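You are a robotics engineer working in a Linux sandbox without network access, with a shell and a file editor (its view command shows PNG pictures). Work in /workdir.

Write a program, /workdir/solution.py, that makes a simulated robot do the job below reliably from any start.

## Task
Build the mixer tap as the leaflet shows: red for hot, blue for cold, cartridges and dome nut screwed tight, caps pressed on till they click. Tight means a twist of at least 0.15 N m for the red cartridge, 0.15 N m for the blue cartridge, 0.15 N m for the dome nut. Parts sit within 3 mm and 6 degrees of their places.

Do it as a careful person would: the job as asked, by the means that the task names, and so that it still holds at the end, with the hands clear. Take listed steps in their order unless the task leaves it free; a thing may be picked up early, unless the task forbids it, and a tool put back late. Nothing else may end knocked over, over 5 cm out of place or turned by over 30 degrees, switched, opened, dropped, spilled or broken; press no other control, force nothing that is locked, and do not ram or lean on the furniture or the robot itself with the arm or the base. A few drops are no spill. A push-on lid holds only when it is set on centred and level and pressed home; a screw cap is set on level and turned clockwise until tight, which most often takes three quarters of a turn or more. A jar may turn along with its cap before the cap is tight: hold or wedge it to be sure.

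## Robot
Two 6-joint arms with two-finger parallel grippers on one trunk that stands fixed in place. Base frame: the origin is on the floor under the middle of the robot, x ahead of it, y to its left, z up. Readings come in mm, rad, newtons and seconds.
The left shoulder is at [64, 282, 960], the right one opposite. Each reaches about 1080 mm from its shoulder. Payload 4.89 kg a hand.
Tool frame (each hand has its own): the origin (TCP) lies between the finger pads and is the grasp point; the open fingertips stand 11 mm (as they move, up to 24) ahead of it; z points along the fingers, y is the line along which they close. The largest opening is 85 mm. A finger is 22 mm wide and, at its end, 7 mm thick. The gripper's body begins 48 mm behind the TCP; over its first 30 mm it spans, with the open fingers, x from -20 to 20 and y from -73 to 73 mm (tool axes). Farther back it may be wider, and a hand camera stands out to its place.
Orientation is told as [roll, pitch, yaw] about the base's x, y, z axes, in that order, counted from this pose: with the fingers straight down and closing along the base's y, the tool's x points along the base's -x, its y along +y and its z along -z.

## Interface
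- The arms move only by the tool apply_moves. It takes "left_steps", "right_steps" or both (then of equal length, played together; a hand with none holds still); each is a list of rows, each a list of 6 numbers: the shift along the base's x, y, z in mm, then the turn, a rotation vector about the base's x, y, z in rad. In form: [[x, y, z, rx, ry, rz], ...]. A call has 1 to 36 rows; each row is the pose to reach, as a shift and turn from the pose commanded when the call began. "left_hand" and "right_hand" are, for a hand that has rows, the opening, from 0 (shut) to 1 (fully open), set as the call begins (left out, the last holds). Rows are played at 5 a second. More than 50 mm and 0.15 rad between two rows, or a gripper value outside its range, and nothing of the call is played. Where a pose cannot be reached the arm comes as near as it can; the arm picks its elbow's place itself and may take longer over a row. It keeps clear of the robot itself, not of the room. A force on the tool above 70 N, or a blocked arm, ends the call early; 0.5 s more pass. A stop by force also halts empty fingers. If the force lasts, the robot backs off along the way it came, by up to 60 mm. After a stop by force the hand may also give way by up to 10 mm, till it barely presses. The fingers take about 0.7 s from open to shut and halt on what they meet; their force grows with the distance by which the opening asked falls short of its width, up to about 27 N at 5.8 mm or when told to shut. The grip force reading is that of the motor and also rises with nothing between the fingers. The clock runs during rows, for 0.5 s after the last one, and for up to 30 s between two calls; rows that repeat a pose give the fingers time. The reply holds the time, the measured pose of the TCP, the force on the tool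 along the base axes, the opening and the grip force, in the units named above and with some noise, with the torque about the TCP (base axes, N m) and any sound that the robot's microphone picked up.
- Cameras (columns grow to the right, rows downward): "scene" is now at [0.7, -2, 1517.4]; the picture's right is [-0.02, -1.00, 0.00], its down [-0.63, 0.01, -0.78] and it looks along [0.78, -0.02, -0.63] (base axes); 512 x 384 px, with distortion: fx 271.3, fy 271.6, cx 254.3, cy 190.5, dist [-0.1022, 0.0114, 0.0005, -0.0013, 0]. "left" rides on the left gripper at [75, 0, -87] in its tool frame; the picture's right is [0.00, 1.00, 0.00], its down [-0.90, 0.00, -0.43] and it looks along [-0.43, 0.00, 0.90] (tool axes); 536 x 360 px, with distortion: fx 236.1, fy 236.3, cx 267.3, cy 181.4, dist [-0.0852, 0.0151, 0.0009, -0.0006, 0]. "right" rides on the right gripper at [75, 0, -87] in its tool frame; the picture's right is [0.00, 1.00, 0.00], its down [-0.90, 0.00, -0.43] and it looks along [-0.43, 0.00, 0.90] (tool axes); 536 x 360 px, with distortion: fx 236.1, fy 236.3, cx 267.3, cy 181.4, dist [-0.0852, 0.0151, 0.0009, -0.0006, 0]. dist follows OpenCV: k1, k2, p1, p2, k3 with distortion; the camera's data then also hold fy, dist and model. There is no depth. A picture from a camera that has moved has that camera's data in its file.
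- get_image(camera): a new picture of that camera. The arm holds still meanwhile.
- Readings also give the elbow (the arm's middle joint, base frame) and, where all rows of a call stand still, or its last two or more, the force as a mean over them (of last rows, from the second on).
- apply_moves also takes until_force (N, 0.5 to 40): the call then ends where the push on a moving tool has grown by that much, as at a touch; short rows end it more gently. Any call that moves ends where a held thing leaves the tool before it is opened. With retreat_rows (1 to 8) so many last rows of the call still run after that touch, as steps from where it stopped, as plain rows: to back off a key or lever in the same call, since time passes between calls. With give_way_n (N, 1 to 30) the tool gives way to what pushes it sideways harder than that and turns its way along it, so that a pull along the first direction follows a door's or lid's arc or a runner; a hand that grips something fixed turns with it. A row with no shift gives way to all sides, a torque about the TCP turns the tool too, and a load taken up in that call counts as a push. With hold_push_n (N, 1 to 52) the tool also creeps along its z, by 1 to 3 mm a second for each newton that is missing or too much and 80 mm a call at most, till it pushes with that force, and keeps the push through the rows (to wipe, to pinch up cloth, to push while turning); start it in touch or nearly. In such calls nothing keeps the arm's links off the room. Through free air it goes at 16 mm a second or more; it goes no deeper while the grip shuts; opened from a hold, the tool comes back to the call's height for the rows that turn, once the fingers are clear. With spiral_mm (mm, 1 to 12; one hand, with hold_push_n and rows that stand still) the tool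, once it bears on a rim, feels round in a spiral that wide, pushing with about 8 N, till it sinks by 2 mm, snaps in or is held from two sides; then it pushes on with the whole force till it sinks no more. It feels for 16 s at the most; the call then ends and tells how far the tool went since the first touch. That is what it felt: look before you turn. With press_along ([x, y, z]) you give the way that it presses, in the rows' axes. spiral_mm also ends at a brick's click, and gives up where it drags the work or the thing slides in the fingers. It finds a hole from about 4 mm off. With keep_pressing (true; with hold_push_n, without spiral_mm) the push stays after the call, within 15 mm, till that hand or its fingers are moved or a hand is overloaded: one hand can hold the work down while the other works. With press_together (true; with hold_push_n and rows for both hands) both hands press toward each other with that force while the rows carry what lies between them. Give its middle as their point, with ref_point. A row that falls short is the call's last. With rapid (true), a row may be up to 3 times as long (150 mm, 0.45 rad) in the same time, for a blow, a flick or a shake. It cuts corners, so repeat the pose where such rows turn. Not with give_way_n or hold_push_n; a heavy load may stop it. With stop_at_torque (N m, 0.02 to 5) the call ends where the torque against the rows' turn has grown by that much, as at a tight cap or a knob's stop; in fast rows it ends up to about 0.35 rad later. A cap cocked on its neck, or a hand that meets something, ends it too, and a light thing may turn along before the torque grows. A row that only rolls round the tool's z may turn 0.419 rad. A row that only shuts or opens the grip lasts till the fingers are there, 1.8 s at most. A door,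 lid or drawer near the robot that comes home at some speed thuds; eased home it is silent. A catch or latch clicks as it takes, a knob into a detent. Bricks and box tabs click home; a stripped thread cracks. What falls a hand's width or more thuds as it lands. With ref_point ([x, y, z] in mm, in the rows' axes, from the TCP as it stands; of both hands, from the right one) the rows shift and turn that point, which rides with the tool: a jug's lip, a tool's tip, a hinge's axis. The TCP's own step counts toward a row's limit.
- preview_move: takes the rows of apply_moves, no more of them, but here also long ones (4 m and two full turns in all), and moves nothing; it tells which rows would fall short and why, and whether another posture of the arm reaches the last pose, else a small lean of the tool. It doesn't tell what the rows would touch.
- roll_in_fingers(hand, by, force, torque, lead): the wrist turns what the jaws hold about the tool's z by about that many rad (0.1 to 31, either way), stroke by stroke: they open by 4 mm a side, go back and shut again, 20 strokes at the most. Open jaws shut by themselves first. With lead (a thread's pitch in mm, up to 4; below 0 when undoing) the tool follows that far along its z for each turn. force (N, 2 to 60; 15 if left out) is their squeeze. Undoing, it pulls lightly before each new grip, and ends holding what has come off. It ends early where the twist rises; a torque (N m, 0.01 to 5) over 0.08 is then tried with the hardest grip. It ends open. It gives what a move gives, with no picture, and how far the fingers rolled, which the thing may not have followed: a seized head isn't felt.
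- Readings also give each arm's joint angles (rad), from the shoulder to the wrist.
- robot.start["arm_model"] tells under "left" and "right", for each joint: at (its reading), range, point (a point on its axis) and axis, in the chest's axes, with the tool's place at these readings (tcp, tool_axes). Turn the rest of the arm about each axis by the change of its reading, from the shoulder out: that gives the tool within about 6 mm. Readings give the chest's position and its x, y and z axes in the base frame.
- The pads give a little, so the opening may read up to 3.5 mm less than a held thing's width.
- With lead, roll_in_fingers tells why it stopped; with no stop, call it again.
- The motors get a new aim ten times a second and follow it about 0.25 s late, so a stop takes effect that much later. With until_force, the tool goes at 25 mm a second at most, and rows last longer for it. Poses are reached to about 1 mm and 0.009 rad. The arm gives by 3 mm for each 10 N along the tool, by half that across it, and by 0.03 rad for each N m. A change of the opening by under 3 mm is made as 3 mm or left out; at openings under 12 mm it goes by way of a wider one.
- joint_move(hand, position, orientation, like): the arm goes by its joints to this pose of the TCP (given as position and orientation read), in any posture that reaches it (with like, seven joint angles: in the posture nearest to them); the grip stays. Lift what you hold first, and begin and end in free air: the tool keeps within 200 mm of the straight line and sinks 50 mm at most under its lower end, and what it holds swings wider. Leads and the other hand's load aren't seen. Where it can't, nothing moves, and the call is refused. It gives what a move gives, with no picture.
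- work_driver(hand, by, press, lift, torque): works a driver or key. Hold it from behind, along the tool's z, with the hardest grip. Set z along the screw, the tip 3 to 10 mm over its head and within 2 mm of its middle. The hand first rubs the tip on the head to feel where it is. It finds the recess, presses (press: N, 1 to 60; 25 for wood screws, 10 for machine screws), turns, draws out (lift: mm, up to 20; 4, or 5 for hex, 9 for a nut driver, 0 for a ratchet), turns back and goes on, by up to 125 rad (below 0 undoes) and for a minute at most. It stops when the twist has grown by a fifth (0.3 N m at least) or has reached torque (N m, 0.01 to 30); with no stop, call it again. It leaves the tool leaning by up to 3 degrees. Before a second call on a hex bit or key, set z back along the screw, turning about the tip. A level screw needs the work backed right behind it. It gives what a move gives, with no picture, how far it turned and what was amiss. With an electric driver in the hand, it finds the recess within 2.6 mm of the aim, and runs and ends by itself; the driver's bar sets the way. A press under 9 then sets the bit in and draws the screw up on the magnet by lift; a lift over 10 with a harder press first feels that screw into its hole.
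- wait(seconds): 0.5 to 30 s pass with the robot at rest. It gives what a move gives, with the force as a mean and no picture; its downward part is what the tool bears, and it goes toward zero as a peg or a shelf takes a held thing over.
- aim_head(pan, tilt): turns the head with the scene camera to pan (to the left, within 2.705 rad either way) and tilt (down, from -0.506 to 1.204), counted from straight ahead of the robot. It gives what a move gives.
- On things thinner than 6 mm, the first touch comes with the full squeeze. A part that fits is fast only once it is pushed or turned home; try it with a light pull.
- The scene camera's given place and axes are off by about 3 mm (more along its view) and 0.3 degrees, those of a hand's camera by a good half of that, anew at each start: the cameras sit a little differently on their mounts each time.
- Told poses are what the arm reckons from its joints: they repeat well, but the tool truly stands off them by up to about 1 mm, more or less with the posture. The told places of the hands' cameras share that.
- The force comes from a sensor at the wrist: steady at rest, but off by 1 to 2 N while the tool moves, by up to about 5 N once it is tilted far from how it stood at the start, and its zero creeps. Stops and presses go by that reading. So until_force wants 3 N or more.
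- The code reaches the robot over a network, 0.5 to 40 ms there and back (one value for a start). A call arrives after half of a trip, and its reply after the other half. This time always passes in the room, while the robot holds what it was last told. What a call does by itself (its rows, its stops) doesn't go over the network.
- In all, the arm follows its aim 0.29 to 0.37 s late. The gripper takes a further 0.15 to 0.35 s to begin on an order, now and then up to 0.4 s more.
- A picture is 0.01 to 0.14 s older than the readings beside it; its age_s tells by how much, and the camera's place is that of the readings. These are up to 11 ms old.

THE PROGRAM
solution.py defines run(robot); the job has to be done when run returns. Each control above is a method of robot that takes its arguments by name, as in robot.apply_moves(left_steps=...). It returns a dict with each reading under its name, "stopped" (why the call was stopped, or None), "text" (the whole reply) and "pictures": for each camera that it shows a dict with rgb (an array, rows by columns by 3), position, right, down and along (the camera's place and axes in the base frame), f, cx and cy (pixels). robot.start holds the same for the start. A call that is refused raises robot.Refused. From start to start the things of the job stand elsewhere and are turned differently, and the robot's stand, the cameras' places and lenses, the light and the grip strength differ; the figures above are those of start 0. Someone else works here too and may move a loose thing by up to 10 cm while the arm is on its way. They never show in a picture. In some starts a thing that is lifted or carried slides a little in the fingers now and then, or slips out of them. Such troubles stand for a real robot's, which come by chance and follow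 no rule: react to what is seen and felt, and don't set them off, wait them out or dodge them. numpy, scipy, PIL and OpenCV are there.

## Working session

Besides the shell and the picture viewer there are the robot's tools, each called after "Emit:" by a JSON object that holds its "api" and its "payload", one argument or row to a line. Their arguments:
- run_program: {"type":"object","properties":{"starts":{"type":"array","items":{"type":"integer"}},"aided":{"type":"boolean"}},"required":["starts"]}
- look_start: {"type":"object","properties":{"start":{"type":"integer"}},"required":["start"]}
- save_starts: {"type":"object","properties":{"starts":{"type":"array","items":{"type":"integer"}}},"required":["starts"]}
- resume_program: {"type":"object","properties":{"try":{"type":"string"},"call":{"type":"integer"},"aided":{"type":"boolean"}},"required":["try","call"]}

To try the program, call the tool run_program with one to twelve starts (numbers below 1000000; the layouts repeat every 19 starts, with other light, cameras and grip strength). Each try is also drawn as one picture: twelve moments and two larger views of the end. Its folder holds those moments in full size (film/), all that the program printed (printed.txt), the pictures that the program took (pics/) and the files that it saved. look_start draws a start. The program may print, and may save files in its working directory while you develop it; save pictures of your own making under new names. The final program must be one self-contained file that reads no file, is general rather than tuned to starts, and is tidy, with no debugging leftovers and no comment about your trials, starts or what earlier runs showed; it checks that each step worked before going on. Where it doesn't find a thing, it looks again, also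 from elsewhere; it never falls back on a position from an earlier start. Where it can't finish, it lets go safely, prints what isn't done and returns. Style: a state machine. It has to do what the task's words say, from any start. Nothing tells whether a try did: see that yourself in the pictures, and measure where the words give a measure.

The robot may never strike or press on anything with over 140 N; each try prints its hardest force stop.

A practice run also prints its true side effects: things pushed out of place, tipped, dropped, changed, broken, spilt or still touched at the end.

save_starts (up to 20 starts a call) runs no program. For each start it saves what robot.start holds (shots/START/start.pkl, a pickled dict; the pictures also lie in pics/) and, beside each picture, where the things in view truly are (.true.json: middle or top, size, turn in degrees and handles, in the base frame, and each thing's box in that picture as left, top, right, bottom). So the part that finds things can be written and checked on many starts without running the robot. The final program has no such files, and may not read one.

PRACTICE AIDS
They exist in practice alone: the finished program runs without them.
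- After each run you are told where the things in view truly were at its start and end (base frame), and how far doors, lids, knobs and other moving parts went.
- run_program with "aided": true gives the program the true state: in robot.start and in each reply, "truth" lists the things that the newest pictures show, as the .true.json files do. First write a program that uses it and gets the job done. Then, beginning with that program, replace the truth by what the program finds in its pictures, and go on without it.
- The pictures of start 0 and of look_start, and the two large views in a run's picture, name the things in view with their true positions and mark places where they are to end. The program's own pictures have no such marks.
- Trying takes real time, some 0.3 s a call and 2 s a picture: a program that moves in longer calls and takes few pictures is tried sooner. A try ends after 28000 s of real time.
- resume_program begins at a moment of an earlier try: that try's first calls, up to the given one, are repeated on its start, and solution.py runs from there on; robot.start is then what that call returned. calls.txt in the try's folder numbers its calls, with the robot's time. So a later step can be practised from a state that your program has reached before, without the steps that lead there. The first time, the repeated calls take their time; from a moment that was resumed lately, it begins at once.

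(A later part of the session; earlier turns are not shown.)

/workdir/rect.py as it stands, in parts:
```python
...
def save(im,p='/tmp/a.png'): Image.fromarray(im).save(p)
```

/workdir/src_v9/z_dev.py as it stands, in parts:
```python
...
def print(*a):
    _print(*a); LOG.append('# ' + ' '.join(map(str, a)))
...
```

Emit:
{"api": "run_program", "payload": {
  "starts": [116,117,118,119,120,121,122,123,124,125,126,127]
}}

```text
start 116: the program ran to its end; ended at 1220 s after 523 calls; force stops 0; side effects: none; picture: runs/042_start116/film.png
truly, at the start (base frame, mm): mixer body middle [676.0, -74.0, 912.0], turned -175.0 degrees; rubber seal middle [616.0, -236.0, 868.0], turned 179.0 degrees; chrome cover middle [637.0, 281.0, 878.0], turned -180.0 degrees; tap handle middle [727.0, 282.0, 875.0], turned -180.0 degrees; glide ring middle [675.0, -243.0, 874.0], turned 179.0 degrees; rubber seal middle [614.0, -291.0, 868.0], turned 179.0 degrees; chrome cover middle [638.0, 121.0, 878.0], turned -180.0 degrees; tap handle middle [728.0, 122.0, 875.0], turned -180.0 degrees; glide ring middle [674.0, -313.0, 874.0], turned 179.0 degrees; swivel spout middle [733.0, -343.0, 899.0], turned 179.0 degrees; red cartridge middle [727.0, 202.0, 897.0], turned -180.0 degrees; red handle cap middle [611.0, -406.0, 870.0], turned 179.0 degrees; blue cartridge middle [637.0, 201.0, 897.0], turned -180.0 degrees; blue handle cap middle [613.0, -351.0, 870.0], turned 179.0 degrees; dome nut middle [672.0, -383.0, 875.0], turned 179.0 degrees; kitchen scale tare button middle [614.0, 375.0, 879.0], slid to -0.0 (shut 0.0, open 2.0)
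truly, at the end (base frame, mm): mixer body middle [676.0, -74.0, 912.0], turned -176.0 degrees; chrome cover middle [604.0, -116.0, 924.0], turned 150.0 degrees; tap handle middle [753.0, -103.0, 949.0], turned 139.0 degrees; glide ring middle [678.0, -109.0, 909.0], turned -174.0 degrees; chrome cover middle [753.0, -102.0, 924.0], turned 155.0 degrees; tap handle middle [604.0, -114.0, 949.0], turned 139.0 degrees; glide ring middle [679.0, -109.0, 950.0], turned -102.0 degrees; swivel spout middle [673.0, -42.0, 944.0], turned -175.0 degrees; red cartridge middle [753.0, -103.0, 936.0], turned -175.0 degrees; red handle cap middle [753.0, -103.0, 967.0], turned -157.0 degrees; blue cartridge middle [604.0, -115.0, 936.0], turned 176.0 degrees; blue handle cap middle [604.0, -115.0, 967.0], turned -148.0 degrees; dome nut middle [678.0, -109.0, 964.0], turned -144.0 degrees; kitchen scale middle [700.0, 430.0, 869.0], turned -90.0 degrees; teal tray middle [678.0, -323.0, 881.0], turned -91.0 degrees; potato middle [660.0, 640.0, 886.0], turned 180.0 degrees
truly, parts that move: kitchen scale tare button slides from 0 (shut) to 2 (open) mm: -0 at the start, -0 to -0 on the way, -0 at the end
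Step 5, chrome cover: it is not there on a closer look
The tap is built.

start 117: the program ran to its end; ended at 1158 s after 500 calls; force stops 0; side effects: none; picture: runs/042_start117/film.png
truly, at the start (base frame, mm): mixer body middle [756.0, 77.0, 912.0], turned -88.0 degrees; rubber seal middle [673.0, -98.0, 868.0], turned 178.0 degrees; chrome cover middle [688.0, 411.0, 878.0], turned -179.0 degrees; tap handle middle [778.0, 413.0, 875.0], turned -179.0 degrees; glide ring middle [733.0, -106.0, 874.0], turned 178.0 degrees; rubber seal middle [671.0, -153.0, 868.0], turned 178.0 degrees; chrome cover middle [692.0, 251.0, 878.0], turned -179.0 degrees; tap handle middle [782.0, 253.0, 875.0], turned -179.0 degrees; glide ring middle [730.0, -176.0, 874.0], turned 178.0 degrees; swivel spout middle [789.0, -207.0, 899.0], turned 178.0 degrees; red cartridge middle [780.0, 333.0, 897.0], turned -179.0 degrees; red handle cap middle [666.0, -268.0, 870.0], turned 178.0 degrees; blue cartridge middle [690.0, 331.0, 897.0], turned -179.0 degrees; blue handle cap middle [668.0, -213.0, 870.0], turned 178.0 degrees; dome nut middle [727.0, -246.0, 875.0], turned 178.0 degrees; kitchen scale tare button middle [664.0, 525.0, 879.0], slid to -0.0 (shut 0.0, open 2.0)
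truly, at the end (base frame, mm): mixer body middle [756.0, 77.0, 912.0], turned -88.0 degrees; chrome cover middle [794.0, 5.0, 924.0], turned 136.0 degrees; tap handle middle [788.0, 154.0, 949.0], turned -178.0 degrees; glide ring middle [791.0, 79.0, 909.0], turned 158.0 degrees; chrome cover middle [788.0, 154.0, 924.0], turned 152.0 degrees; tap handle middle [794.0, 4.0, 949.0], turned 138.0 degrees; glide ring middle [791.0, 79.0, 950.0], turned -162.0 degrees; swivel spout middle [724.0, 76.0, 944.0], turned -88.0 degrees; red handle cap middle [788.0, 154.0, 967.0], turned -149.0 degrees; blue handle cap middle [794.0, 4.0, 967.0], turned -156.0 degrees; dome nut middle [791.0, 79.0, 964.0], turned -156.0 degrees; kitchen scale tare button middle [664.0, 525.0, 879.0], slid to -0.0 (shut 0.0, open 2.0); green tray middle [735.0, 332.0, 866.0], turned -89.0 degrees; kitchen scale middle [750.0, 580.0, 869.0], turned -90.0 degrees; teal tray middle [734.0, -186.0, 881.0], turned -92.0 degrees
truly, parts that move: kitchen scale tare button slides from 0 (shut) to 2 (open) mm: -0 at the start, -0 to -0 on the way, -0 at the end
The tap is built.

start 118: the program ran to its end; ended at 1238 s after 534 calls; force stops 0; side effects: none; picture: runs/042_start118/film.png
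truly, at the start (base frame, mm): mixer body middle [751.0, -114.0, 912.0], turned -92.0 degrees; rubber seal middle [670.0, -309.0, 868.0], turned 178.0 degrees; chrome cover middle [695.0, 220.0, 878.0], turned 180.0 degrees; tap handle middle [785.0, 220.0, 875.0], turned 180.0 degrees; glide ring middle [730.0, -316.0, 874.0], turned 178.0 degrees; rubber seal middle [668.0, -364.0, 868.0], turned 178.0 degrees; chrome cover middle [695.0, 60.0, 878.0], turned 180.0 degrees; tap handle middle [785.0, 60.0, 875.0], turned 180.0 degrees; glide ring middle [728.0, -386.0, 874.0], turned 178.0 degrees; swivel spout middle [787.0, -417.0, 899.0], turned 178.0 degrees; red cartridge middle [785.0, 140.0, 897.0], turned 180.0 degrees; red handle cap middle [665.0, -479.0, 870.0], turned 178.0 degrees; blue cartridge middle [695.0, 140.0, 897.0], turned 180.0 degrees; blue handle cap middle [666.0, -424.0, 870.0], turned 178.0 degrees; dome nut middle [725.0, -456.0, 875.0], turned 178.0 degrees; kitchen scale tare button middle [664.0, 325.0, 879.0], slid to -0.0 (shut 0.0, open 2.0)
truly, at the end (base frame, mm): mixer body middle [751.0, -114.0, 912.0], turned -91.0 degrees; chrome cover middle [785.0, -190.0, 924.0], turned 159.0 degrees; tap handle middle [784.0, -190.0, 949.0], turned 133.0 degrees; glide ring middle [787.0, -115.0, 909.0], turned -132.0 degrees; chrome cover middle [788.0, -41.0, 924.0], turned 170.0 degrees; tap handle middle [788.0, -40.0, 949.0], turned 179.0 degrees; swivel spout middle [720.0, -113.0, 944.0], turned -92.0 degrees; red cartridge middle [788.0, -40.0, 936.0], turned -164.0 degrees; red handle cap middle [788.0, -40.0, 967.0], turned -145.0 degrees; blue cartridge middle [784.0, -190.0, 936.0], turned 150.0 degrees; dome nut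 middle [786.0, -115.0, 964.0], turned -154.0 degrees; teal tray middle [732.0, -396.0, 881.0], turned -92.0 degrees; potato middle [710.0, 590.0, 886.0], turned 180.0 degrees; kitchen scale middle [750.0, 380.0, 869.0], turned -90.0 degrees
truly, parts that move: kitchen scale tare button slides from 0 (shut) to 2 (open) mm: -0 at the start, -0 to -0 on the way, -0 at the end; kettle switch turns from 0 (shut) to 14 (open) degrees: 0 at the start, 0 to 0 on the way, 0 at the end; kettle lid turns from 0 (shut) to 82 (open) degrees: -0 at the start, -0 to -0 on the way, -0 at the end; top drawer slides from 0 (shut) to 515 (open) mm: -0 at the start, -0 to -0 on the way, -0 at the end
Step 1, rubber seal: it is not there on a closer look
Step 8, tap handle: it stood 11 degrees askew
The tap is built.

start 119: the program ran to its end; ended at 1177 s after 511 calls; force stops 0; side effects: none; picture: runs/042_start119/film.png
truly, at the start (base frame, mm): mixer body middle [722.0, -67.0, 912.0], turned -88.0 degrees; rubber seal middle [666.0, -258.0, 868.0], turned -179.0 degrees; chrome cover middle [695.0, 270.0, 878.0], turned 180.0 degrees; tap handle middle [785.0, 270.0, 875.0], turned 180.0 degrees; glide ring middle [727.0, -262.0, 874.0], turned -179.0 degrees; rubber seal middle [667.0, -313.0, 868.0], turned -179.0 degrees; chrome cover middle [695.0, 110.0, 878.0], turned 180.0 degrees; tap handle middle [785.0, 110.0, 875.0], turned 180.0 degrees; glide ring middle [728.0, -332.0, 874.0], turned -179.0 degrees; swivel spout middle [788.0, -360.0, 899.0], turned -179.0 degrees; red cartridge middle [785.0, 190.0, 897.0], turned 180.0 degrees; red handle cap middle [669.0, -428.0, 870.0], turned -179.0 degrees; blue cartridge middle [695.0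, 190.0, 897.0], turned 180.0 degrees; blue handle cap middle [668.0, -373.0, 870.0], turned -179.0 degrees; dome nut middle [729.0, -402.0, 875.0], turned -179.0 degrees; kitchen scale tare button middle [664.0, 375.0, 879.0], slid to -0.0 (shut 0.0, open 2.0)
truly, at the end (base frame, mm): mixer body middle [722.0, -67.0, 912.0], turned -88.0 degrees; chrome cover middle [761.0, -140.0, 924.0], turned 140.0 degrees; tap handle middle [754.0, 10.0, 949.0], turned 136.0 degrees; glide ring middle [758.0, -66.0, 909.0], turned -129.0 degrees; chrome cover middle [755.0, 9.0, 924.0], turned 180.0 degrees; tap handle middle [761.0, -141.0, 949.0], turned -179.0 degrees; glide ring middle [758.0, -66.0, 950.0], turned -159.0 degrees; swivel spout middle [691.0, -68.0, 944.0], turned -88.0 degrees; red cartridge middle [754.0, 9.0, 936.0], turned -164.0 degrees; red handle cap middle [754.0, 9.0, 967.0], turned -148.0 degrees; blue cartridge middle [760.0, -141.0, 936.0], turned 165.0 degrees; blue handle cap middle [760.0, -141.0, 967.0], turned -158.0 degrees; dome nut middle [757.0, -66.0, 964.0], turned -140.0 degrees; kitchen scale middle [750.0, 430.0, 869.0], turned -90.0 degrees; teal tray middle [733.0, -342.0, 881.0], turned -89.0 degrees; potato middle [710.0, 640.0, 886.0], turned 180.0 degrees
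truly, parts that move: kitchen scale tare button slides from 0 (shut) to 2 (open) mm: -0 at the start, -0 to -0 on the way, -0 at the end
Step 1, rubber seal: it is not there on a closer look
The tap is built.

start 120: the program ran to its end; ended at 1304 s after 555 calls; force stops 0; side effects: none; picture: runs/042_start120/film.png
truly, at the start (base frame, mm): mixer body middle [752.0, -9.0, 912.0], turned -89.0 degrees; rubber seal middle [675.0, -196.0, 868.0], turned 180.0 degrees; chrome cover middle [685.0, 323.0, 878.0], turned 179.0 degrees; tap handle middle [775.0, 322.0, 875.0], turned 179.0 degrees; glide ring middle [735.0, -201.0, 874.0], turned 180.0 degrees; rubber seal middle [675.0, -251.0, 868.0], turned 180.0 degrees; chrome cover middle [683.0, 163.0, 878.0], turned 179.0 degrees; tap handle middle [773.0, 162.0, 875.0], turned 179.0 degrees; glide ring middle [735.0, -271.0, 874.0], turned 180.0 degrees; swivel spout middle [794.0, -300.0, 899.0], turned 180.0 degrees; red cartridge middle [774.0, 242.0, 897.0], turned 179.0 degrees; red handle cap middle [674.0, -366.0, 870.0], turned 180.0 degrees; blue cartridge middle [684.0, 243.0, 897.0], turned 179.0 degrees; blue handle cap middle [674.0, -311.0, 870.0], turned 180.0 degrees; dome nut middle [734.0, -341.0, 875.0], turned 180.0 degrees; green tray middle [729.0, 243.0, 866.0], turned -91.0 degrees
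truly, at the end (base frame, mm): mixer body middle [752.0, -9.0, 912.0], turned -89.0 degrees; chrome cover middle [788.0, -85.0, 924.0], turned 149.0 degrees; tap handle middle [786.0, 66.0, 949.0], turned -180.0 degrees; glide ring middle [787.0, -9.0, 950.0], turned 172.0 degrees; chrome cover middle [786.0, 65.0, 924.0], turned 160.0 degrees; tap handle middle [788.0, -84.0, 949.0], turned 179.0 degrees; glide ring middle [787.0, -9.0, 909.0], turned -130.0 degrees; swivel spout middle [720.0, -9.0, 944.0], turned -90.0 degrees; red handle cap middle [786.0, 66.0, 967.0], turned -136.0 degrees; blue cartridge middle [788.0, -84.0, 936.0], turned -174.0 degrees; blue handle cap middle [788.0, -84.0, 967.0], turned -160.0 degrees; dome nut middle [787.0, -9.0, 964.0], turned -151.0 degrees; kitchen scale middle [750.0, 480.0, 869.0], turned -90.0 degrees; teal tray middle [739.0, -281.0, 881.0], turned -90.0 degrees; green tray middle [729.0, 243.0, 866.0], turned -91.0 degrees; potato middle [710.0, 690.0, 886.0], turned 180.0 degrees
truly, parts that move: kitchen scale tare button slides from 0 (shut) to 2 (open) mm: -0 at the start, -0 to -0 on the way, -0 at the end; top drawer slides from 0 (shut) to 515 (open) mm: -0 at the start, -0 to -0 on the way, -0 at the end
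Step 5, chrome cover: it slipped out of the fingers
The tap is built.

start 121: the program ran to its end; ended at 1208 s after 529 calls; force stops 0; side effects: none; picture: runs/042_start121/film.png
truly, at the start (base frame, mm): mixer body middle [656.0, -205.0, 912.0], turned 2.0 degrees; rubber seal middle [625.0, -345.0, 868.0], turned 180.0 degrees; chrome cover middle [645.0, 170.0, 878.0], turned -180.0 degrees; tap handle middle [735.0, 170.0, 875.0], turned -180.0 degrees; glide ring middle [685.0, -350.0, 874.0], turned -180.0 degrees; rubber seal middle [625.0, -400.0, 868.0], turned 180.0 degrees; chrome cover middle [645.0, 10.0, 878.0], turned -180.0 degrees; tap handle middle [735.0, 10.0, 875.0], turned -180.0 degrees; glide ring middle [685.0, -420.0, 874.0], turned -180.0 degrees; swivel spout middle [745.0, -449.0, 899.0], turned 180.0 degrees; red cartridge middle [735.0, 90.0, 897.0], turned 180.0 degrees; red handle cap middle [625.0, -515.0, 870.0], turned -180.0 degrees; blue cartridge middle [645.0, 90.0, 897.0], turned 180.0 degrees; blue handle cap middle [625.0, -460.0, 870.0], turned 180.0 degrees; dome nut middle [685.0, -490.0, 875.0], turned -180.0 degrees; kitchen scale tare button middle [614.0, 275.0, 879.0], slid to -0.0 (shut 0.0, open 2.0)
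truly, at the end (base frame, mm): mixer body middle [656.0, -205.0, 912.0], turned 2.0 degrees; chrome cover middle [729.0, -166.0, 924.0], turned 161.0 degrees; tap handle middle [580.0, -172.0, 949.0], turned 136.0 degrees; glide ring middle [655.0, -169.0, 909.0], turned -157.0 degrees; chrome cover middle [580.0, -171.0, 924.0], turned 153.0 degrees; tap handle middle [730.0, -167.0, 949.0], turned 137.0 degrees; glide ring middle [654.0, -170.0, 950.0], turned -86.0 degrees; swivel spout middle [657.0, -236.0, 944.0], turned 3.0 degrees; red cartridge middle [580.0, -172.0, 936.0], turned 166.0 degrees; red handle cap middle [580.0, -172.0, 967.0], turned -155.0 degrees; blue cartridge middle [730.0, -167.0, 936.0], turned 165.0 degrees; blue handle cap middle [730.0, -167.0, 967.0], turned -152.0 degrees; dome nut middle [655.0, -170.0, 964.0], turned -150.0 degrees; potato middle [660.0, 540.0, 886.0], turned -180.0 degrees; teal tray middle [690.0, -430.0, 881.0], turned -90.0 degrees; kitchen scale middle [700.0, 330.0, 869.0], turned -90.0 degrees
truly, parts that move: kitchen scale tare button slides from 0 (shut) to 2 (open) mm: -0 at the start, -0 to -0 on the way, -0 at the end
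Step 2, rubber seal: the fingers did not get it
Step 6, chrome cover: it is not there on a closer look
The tap is built.

start 122: the program ran to its end; ended at 1386 s after 601 calls; force stops 0; side effects: none; picture: runs/042_start122/film.png
truly, at the start (base frame, mm): mixer body middle [657.0, 3.0, 912.0], turned -2.0 degrees; rubber seal middle [619.0, -169.0, 868.0], turned 179.0 degrees; chrome cover middle [632.0, 351.0, 878.0], turned -179.0 degrees; tap handle middle [722.0, 353.0, 875.0], turned -179.0 degrees; glide ring middle [679.0, -175.0, 874.0], turned 179.0 degrees; rubber seal middle [618.0, -224.0, 868.0], turned 179.0 degrees; chrome cover middle [635.0, 191.0, 878.0], turned -179.0 degrees; tap handle middle [725.0, 193.0, 875.0], turned -179.0 degrees; glide ring middle [678.0, -245.0, 874.0], turned 179.0 degrees; swivel spout middle [738.0, -274.0, 899.0], turned 179.0 degrees; red cartridge middle [723.0, 273.0, 897.0], turned -179.0 degrees; red handle cap middle [617.0, -339.0, 870.0], turned 179.0 degrees; blue cartridge middle [633.0, 271.0, 897.0], turned -179.0 degrees; blue handle cap middle [618.0, -284.0, 870.0], turned 179.0 degrees; dome nut middle [678.0, -315.0, 875.0], turned 179.0 degrees; green tray middle [678.0, 272.0, 866.0], turned -89.0 degrees
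truly, at the end (base frame, mm): mixer body middle [657.0, 4.0, 912.0], turned -2.0 degrees; chrome cover middle [583.0, 41.0, 924.0], turned 145.0 degrees; tap handle middle [733.0, 37.0, 949.0], turned 178.0 degrees; glide ring middle [658.0, 39.0, 950.0], turned 129.0 degrees; chrome cover middle [733.0, 36.0, 924.0], turned 173.0 degrees; tap handle middle [583.0, 41.0, 949.0], turned -180.0 degrees; glide ring middle [658.0, 39.0, 909.0], turned -151.0 degrees; swivel spout middle [656.0, -28.0, 944.0], turned -1.0 degrees; red handle cap middle [583.0, 41.0, 967.0], turned -136.0 degrees; blue handle cap middle [733.0, 37.0, 967.0], turned -161.0 degrees; dome nut middle [658.0, 39.0, 964.0], turned -146.0 degrees; kitchen scale middle [700.0, 530.0, 869.0], turned -90.0 degrees; green tray middle [678.0, 272.0, 866.0], turned -89.0 degrees; teal tray middle [683.0, -255.0, 881.0], turned -91.0 degrees; potato middle [660.0, 740.0, 886.0], turned -180.0 degrees
truly, parts that move: kitchen scale tare button slides from 0 (shut) to 2 (open) mm: -0 at the start, -0 to -0 on the way, -0 at the end; top drawer slides from 0 (shut) to 515 (open) mm: -0 at the start, -0 to -0 on the way, -0 at the end
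Step 4, blue cartridge: it did not go in
Step 6, chrome cover: it slipped out of the fingers
Step 12, swivel spout: it slipped out of the fingers
Step 12, swivel spout: it is found out of its place
The tap is built.

start 123: the program ran to its end; ended at 1196 s after 501 calls; force stops 0; side effects: none; picture: runs/042_start123/film.png
truly, at the start (base frame, mm): mixer body middle [707.0, 18.0, 912.0], turned -88.0 degrees; rubber seal middle [624.0, -148.0, 868.0], turned 179.0 degrees; chrome cover middle [633.0, 366.0, 878.0], turned 179.0 degrees; tap handle middle [723.0, 365.0, 875.0], turned 179.0 degrees; glide ring middle [684.0, -154.0, 874.0], turned 179.0 degrees; rubber seal middle [623.0, -203.0, 868.0], turned 179.0 degrees; chrome cover middle [632.0, 206.0, 878.0], turned 179.0 degrees; tap handle middle [722.0, 205.0, 875.0], turned 179.0 degrees; glide ring middle [683.0, -224.0, 874.0], turned 179.0 degrees; swivel spout middle [743.0, -253.0, 899.0], turned 179.0 degrees; red cartridge middle [723.0, 285.0, 897.0], turned 179.0 degrees; red handle cap middle [622.0, -318.0, 870.0], turned 179.0 degrees; blue cartridge middle [633.0, 286.0, 897.0], turned 179.0 degrees; blue handle cap middle [622.0, -263.0, 870.0], turned 179.0 degrees; dome nut middle [682.0, -293.0, 875.0], turned 179.0 degrees; kitchen scale tare button middle [614.0, 475.0, 879.0], slid to -0.0 (shut 0.0, open 2.0)
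truly, at the end (base frame, mm): mixer body middle [708.0, 18.0, 912.0], turned -88.0 degrees; chrome cover middle [740.0, 96.0, 924.0], turned 139.0 degrees; tap handle middle [745.0, -55.0, 949.0], turned 137.0 degrees; glide ring middle [743.0, 20.0, 909.0], turned 116.0 degrees; chrome cover middle [745.0, -54.0, 924.0], turned 160.0 degrees; tap handle middle [740.0, 95.0, 949.0], turned -179.0 degrees; glide ring middle [743.0, 20.0, 950.0], turned -172.0 degrees; swivel spout middle [676.0, 18.0, 944.0], turned -88.0 degrees; red handle cap middle [740.0, 94.0, 967.0], turned -152.0 degrees; blue handle cap middle [745.0, -55.0, 967.0], turned -162.0 degrees; dome nut middle [743.0, 20.0, 964.0], turned -154.0 degrees; green tray middle [678.0, 285.0, 866.0], turned -91.0 degrees; kitchen scale middle [700.0, 530.0, 869.0], turned -90.0 degrees; teal tray middle [688.0, -234.0, 881.0], turned -91.0 degrees
truly, parts that move: kitchen scale tare button slides from 0 (shut) to 2 (open) mm: -0 at the start, -0 to -0 on the way, -0 at the end; top drawer slides from 0 (shut) to 515 (open) mm: -0 at the start, -0 to -0 on the way, -0 at the end
The tap is built.

start 124: the program ran to its end; ended at 1554 s after 651 calls; force stops 0; side effects: none; picture: runs/042_start124/film.png
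truly, at the start (base frame, mm): mixer body middle [743.0, -14.0, 912.0], turned -88.0 degrees; rubber seal middle [675.0, -195.0, 868.0], turned 180.0 degrees; chrome cover middle [695.0, 320.0, 878.0], turned 180.0 degrees; tap handle middle [785.0, 320.0, 875.0], turned 180.0 degrees; glide ring middle [735.0, -200.0, 874.0], turned 180.0 degrees; rubber seal middle [675.0, -250.0, 868.0], turned 180.0 degrees; chrome cover middle [695.0, 160.0, 878.0], turned 180.0 degrees; tap handle middle [785.0, 160.0, 875.0], turned 180.0 degrees; glide ring middle [735.0, -270.0, 874.0], turned 180.0 degrees; swivel spout middle [795.0, -299.0, 899.0], turned 180.0 degrees; red cartridge middle [785.0, 240.0, 897.0], turned 180.0 degrees; red handle cap middle [675.0, -365.0, 870.0], turned 180.0 degrees; blue cartridge middle [695.0, 240.0, 897.0], turned 180.0 degrees; blue handle cap middle [675.0, -310.0, 870.0], turned 180.0 degrees; dome nut middle [735.0, -340.0, 875.0], turned 180.0 degrees; green tray middle [740.0, 240.0, 866.0], turned -90.0 degrees
truly, at the end (base frame, mm): mixer body middle [743.0, -14.0, 912.0], turned -88.0 degrees; chrome cover middle [775.0, 62.0, 924.0], turned 150.0 degrees; tap handle middle [776.0, 61.0, 949.0], turned -179.0 degrees; glide ring middle [779.0, -13.0, 909.0], turned -133.0 degrees; chrome cover middle [781.0, -88.0, 924.0], turned -180.0 degrees; tap handle middle [780.0, -89.0, 949.0], turned 138.0 degrees; glide ring middle [778.0, -13.0, 950.0], turned -160.0 degrees; swivel spout middle [711.0, -14.0, 944.0], turned -89.0 degrees; red handle cap middle [776.0, 62.0, 967.0], turned -148.0 degrees; blue handle cap middle [780.0, -88.0, 967.0], turned -170.0 degrees; dome nut middle [778.0, -13.0, 964.0], turned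 -154.0 degrees; kitchen scale middle [750.0, 480.0, 869.0], turned -90.0 degrees; teal tray middle [740.0, -280.0, 881.0], turned -90.0 degrees; green tray middle [740.0, 240.0, 866.0], turned -90.0 degrees; potato middle [710.0, 690.0, 886.0], turned 180.0 degrees
truly, parts that move: kitchen scale tare button slides from 0 (shut) to 2 (open) mm: -0 at the start, -0 to -0 on the way, -0 at the end; top drawer slides from 0 (shut) to 515 (open) mm: -0 at the start, -0 to -0 on the way, -0 at the end
Step 1, rubber seal: it is not there on a closer look
Step 12, swivel spout: it slipped out of the fingers
Step 12, swivel spout: it is not on the tap
Step 12, swivel spout: it is found out of its place
Step 12, swivel spout: it is found out of its place
Step 12, swivel spout: it slipped out of the fingers
Step 12, swivel spout: it is found out of its place
Step 14, dome nut: a handle had turned by 7 degrees
The tap is built.

start 125: the program ran to its end; ended at 1212 s after 511 calls; force stops 0; side effects: none; picture: runs/042_start125/film.png
truly, at the start (base frame, mm): mixer body middle [666.0, -15.0, 912.0], turned -84.0 degrees; rubber seal middle [612.0, -228.0, 868.0], turned 180.0 degrees; chrome cover middle [645.0, 320.0, 878.0], turned -180.0 degrees; tap handle middle [735.0, 320.0, 875.0], turned -180.0 degrees; glide ring middle [672.0, -233.0, 874.0], turned 180.0 degrees; rubber seal middle [612.0, -283.0, 868.0], turned 180.0 degrees; chrome cover middle [645.0, 160.0, 878.0], turned -180.0 degrees; tap handle middle [735.0, 160.0, 875.0], turned -180.0 degrees; glide ring middle [672.0, -303.0, 874.0], turned 180.0 degrees; swivel spout middle [732.0, -333.0, 899.0], turned 180.0 degrees; red cartridge middle [735.0, 240.0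, 897.0], turned 180.0 degrees; red handle cap middle [611.0, -398.0, 870.0], turned 180.0 degrees; blue cartridge middle [645.0, 240.0, 897.0], turned 180.0 degrees; blue handle cap middle [611.0, -343.0, 870.0], turned 180.0 degrees; dome nut middle [671.0, -373.0, 875.0], turned 180.0 degrees; kitchen scale tare button middle [614.0, 425.0, 879.0], slid to -0.0 (shut 0.0, open 2.0)
truly, at the end (base frame, mm): mixer body middle [667.0, -15.0, 912.0], turned -84.0 degrees; chrome cover middle [710.0, -86.0, 924.0], turned 150.0 degrees; tap handle middle [694.0, 63.0, 949.0], turned 142.0 degrees; glide ring middle [702.0, -11.0, 909.0], turned -120.0 degrees; chrome cover middle [694.0, 63.0, 924.0], turned 171.0 degrees; tap handle middle [709.0, -86.0, 949.0], turned 140.0 degrees; glide ring middle [701.0, -12.0, 950.0], turned -161.0 degrees; swivel spout middle [635.0, -17.0, 944.0], turned -85.0 degrees; red cartridge middle [694.0, 63.0, 936.0], turned -164.0 degrees; red handle cap middle [694.0, 63.0, 967.0], turned -135.0 degrees; blue cartridge middle [709.0, -86.0, 936.0], turned -174.0 degrees; blue handle cap middle [709.0, -86.0, 967.0], turned -145.0 degrees; dome nut middle [701.0, -11.0, 964.0], turned -140.0 degrees; kitchen scale middle [700.0, 480.0, 869.0], turned -90.0 degrees; teal tray middle [677.0, -313.0, 881.0], turned -90.0 degrees; green tray middle [690.0, 240.0, 866.0], turned -90.0 degrees
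truly, parts that move: kitchen scale tare button slides from 0 (shut) to 2 (open) mm: -0 at the start, -0 to -0 on the way, -0 at the end; top drawer slides from 0 (shut) to 515 (open) mm: -0 at the start, -0 to -0 on the way, -0 at the end
Step 8, tap handle: it is not there on a closer look
The tap is built.

start 126: the program ran to its end; ended at 1341 s after 602 calls; force stops 0; side effects: none; picture: runs/042_start126/film.png
truly, at the start (base frame, mm): mixer body middle [720.0, -66.0, 912.0], turned -93.0 degrees; rubber seal middle [675.0, -245.0, 868.0], turned 180.0 degrees; chrome cover middle [695.0, 270.0, 878.0], turned -180.0 degrees; tap handle middle [785.0, 270.0, 875.0], turned -180.0 degrees; glide ring middle [735.0, -250.0, 874.0], turned -180.0 degrees; rubber seal middle [675.0, -300.0, 868.0], turned 180.0 degrees; chrome cover middle [695.0, 110.0, 878.0], turned -180.0 degrees; tap handle middle [785.0, 110.0, 875.0], turned -180.0 degrees; glide ring middle [735.0, -320.0, 874.0], turned -180.0 degrees; swivel spout middle [795.0, -349.0, 899.0], turned 180.0 degrees; red cartridge middle [785.0, 190.0, 897.0], turned 180.0 degrees; red handle cap middle [675.0, -415.0, 870.0], turned -180.0 degrees; blue cartridge middle [695.0, 190.0, 897.0], turned 180.0 degrees; blue handle cap middle [675.0, -360.0, 870.0], turned 180.0 degrees; dome nut middle [735.0, -390.0, 875.0], turned -180.0 degrees; kitchen scale tare button middle [664.0, 375.0, 879.0], slid to -0.0 (shut 0.0, open 2.0)
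truly, at the end (base frame, mm): mixer body middle [719.0, -66.0, 912.0], turned -93.0 degrees; chrome cover middle [751.0, -143.0, 924.0], turned 140.0 degrees; tap handle middle [759.0, 6.0, 949.0], turned 179.0 degrees; glide ring middle [755.0, -68.0, 950.0], turned -170.0 degrees; chrome cover middle [758.0, 7.0, 924.0], turned -180.0 degrees; tap handle middle [750.0, -143.0, 949.0], turned -141.0 degrees; glide ring middle [755.0, -68.0, 909.0], turned -130.0 degrees; swivel spout middle [688.0, -64.0, 944.0], turned -94.0 degrees; red cartridge middle [759.0, 7.0, 936.0], turned -164.0 degrees; red handle cap middle [759.0, 7.0, 967.0], turned -148.0 degrees; blue handle cap middle [750.0, -143.0, 967.0], turned -156.0 degrees; dome nut middle [754.0, -68.0, 964.0], turned -144.0 degrees; kitchen scale middle [750.0, 430.0, 869.0], turned -90.0 degrees; teal tray middle [740.0, -330.0, 881.0], turned -90.0 degrees; potato middle [710.0, 640.0, 886.0], turned -180.0 degrees
truly, parts that move: kitchen scale tare button slides from 0 (shut) to 2 (open) mm: -0 at the start, -0 to -0 on the way, -0 at the end; top drawer slides from 0 (shut) to 515 (open) mm: -0 at the start, -0 to -0 on the way, -0 at the end
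Step 8, tap handle: it stood 7 degrees askew
Step 8, tap handle: it slipped out of the fingers
Step 8, tap handle: it is found out of its place
The tap is built.

start 127: the program ran to its end; ended at 1350 s after 566 calls; force stops 0; side effects: none; picture: runs/042_start127/film.png
truly, at the start (base frame, mm): mixer body middle [812.0, -28.0, 912.0], turned -93.0 degrees; rubber seal middle [725.0, -195.0, 868.0], turned 180.0 degrees; chrome cover middle [732.0, 306.0, 878.0], turned 180.0 degrees; tap handle middle [822.0, 306.0, 875.0], turned 180.0 degrees; glide ring middle [785.0, -200.0, 874.0], turned 180.0 degrees; rubber seal middle [725.0, -250.0, 868.0], turned 180.0 degrees; chrome cover middle [732.0, 146.0, 878.0], turned 180.0 degrees; tap handle middle [822.0, 146.0, 875.0], turned 180.0 degrees; glide ring middle [785.0, -270.0, 874.0], turned 180.0 degrees; swivel spout middle [845.0, -299.0, 899.0], turned 180.0 degrees; red cartridge middle [822.0, 226.0, 897.0], turned 180.0 degrees; red handle cap middle [725.0, -365.0, 870.0], turned 180.0 degrees; blue cartridge middle [732.0, 226.0, 897.0], turned 180.0 degrees; blue handle cap middle [725.0, -310.0, 870.0], turned 180.0 degrees; dome nut middle [785.0, -340.0, 875.0], turned 180.0 degrees; green tray middle [777.0, 226.0, 866.0], turned -90.0 degrees
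truly, at the end (base frame, mm): mixer body middle [812.0, -29.0, 912.0], turned -93.0 degrees; chrome cover middle [852.0, 45.0, 924.0], turned 150.0 degrees; tap handle middle [852.0, 44.0, 949.0], turned 176.0 degrees; glide ring middle [848.0, -31.0, 909.0], turned -141.0 degrees; chrome cover middle [843.0, -106.0, 924.0], turned 180.0 degrees; tap handle middle [842.0, -105.0, 949.0], turned 177.0 degrees; swivel spout middle [781.0, -26.0, 944.0], turned -94.0 degrees; red cartridge middle [852.0, 44.0, 936.0], turned -163.0 degrees; red handle cap middle [852.0, 44.0, 967.0], turned -149.0 degrees; blue cartridge middle [843.0, -106.0, 936.0], turned 166.0 degrees; blue handle cap middle [843.0, -106.0, 967.0], turned -170.0 degrees; dome nut middle [847.0, -31.0, 964.0], turned -153.0 degrees; kitchen scale middle [800.0, 480.0, 869.0], turned -90.0 degrees; teal tray middle [790.0, -280.0, 881.0], turned -90.0 degrees
truly, parts that move: kitchen scale tare button slides from 0 (shut) to 2 (open) mm: -0 at the start, -0 to -0 on the way, -0 at the end; top drawer slides from 0 (shut) to 515 (open) mm: -0 at the start, -0 to -0 on the way, -0 at the end
Step 8, tap handle: the fingers met something on the way down
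Step 8, tap handle: it stood -7 degrees askew
The tap is built.
```

View /workdir/runs/042_start118/film.png

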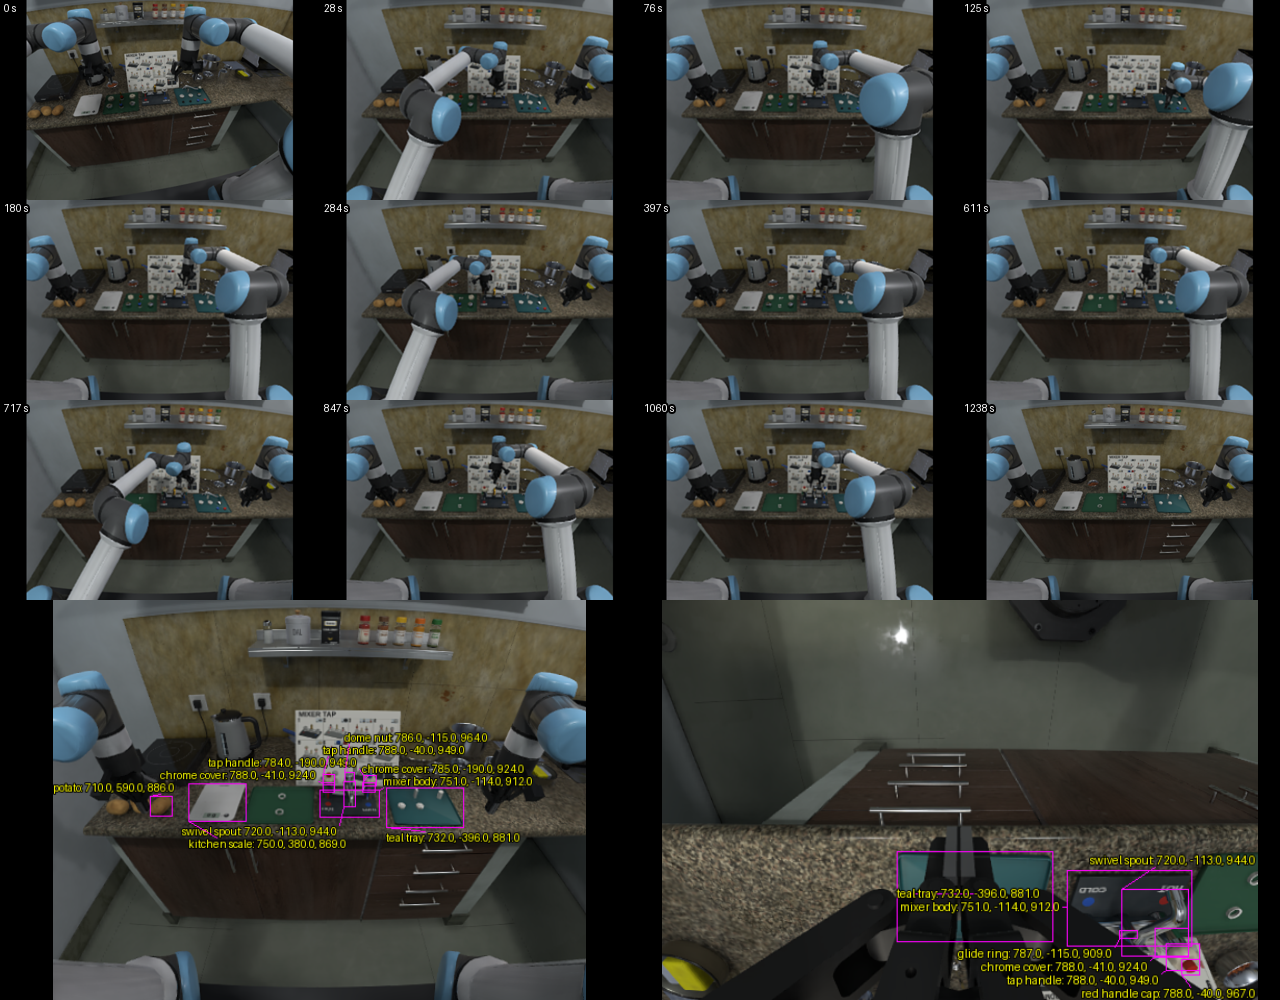

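View /workdir/runs/042_start127/film.png

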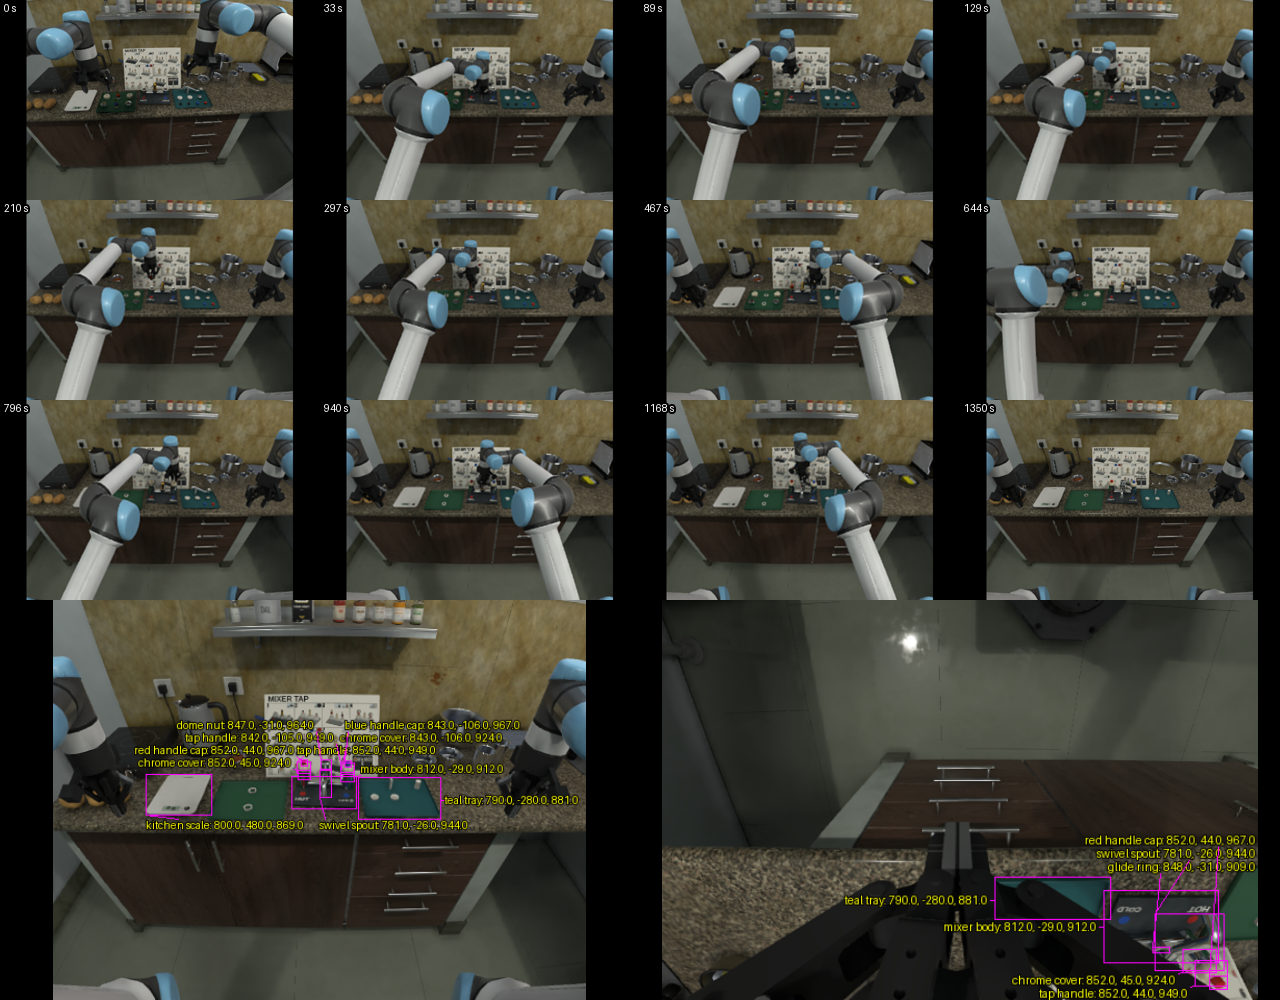

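```bash
cd /workdir; python3 - <<'EOF'
import glob
from PIL import Image
import numpy as np
rows=[]
for s in (118,127):
    fs=sorted(glob.glob(f'runs/042_start{s}/pics/*.png'))
    print(s,len(fs),[f.split('/')[-1] for f in fs[-9:]])
    pick=[fs[-8],fs[-7],fs[-3],fs[-2],fs[-1],fs[-4]]
    ims=[(255*(np.array(Image.open(f).convert('RGB'))/255)**0.75).astype(np.uint8) for f in pick]
    rows+= [np.hstack(ims[:3]),np.hstack(ims[3:])]
Image.fromarray(np.vstack(rows)).save('/tmp/v.png')
EOF
```

```text
118 101 ['514_right.png', '520_right.png', '522_right.png', '525_right.png', '532_right.png', '582_right.png', '588_right.png', '590_right.png', '592_right.png']
127 102 ['522_right.png', '528_right.png', '530_right.png', '533_right.png', '540_right.png', '615_right.png', '621_right.png', '623_right.png', '625_right.png']
```

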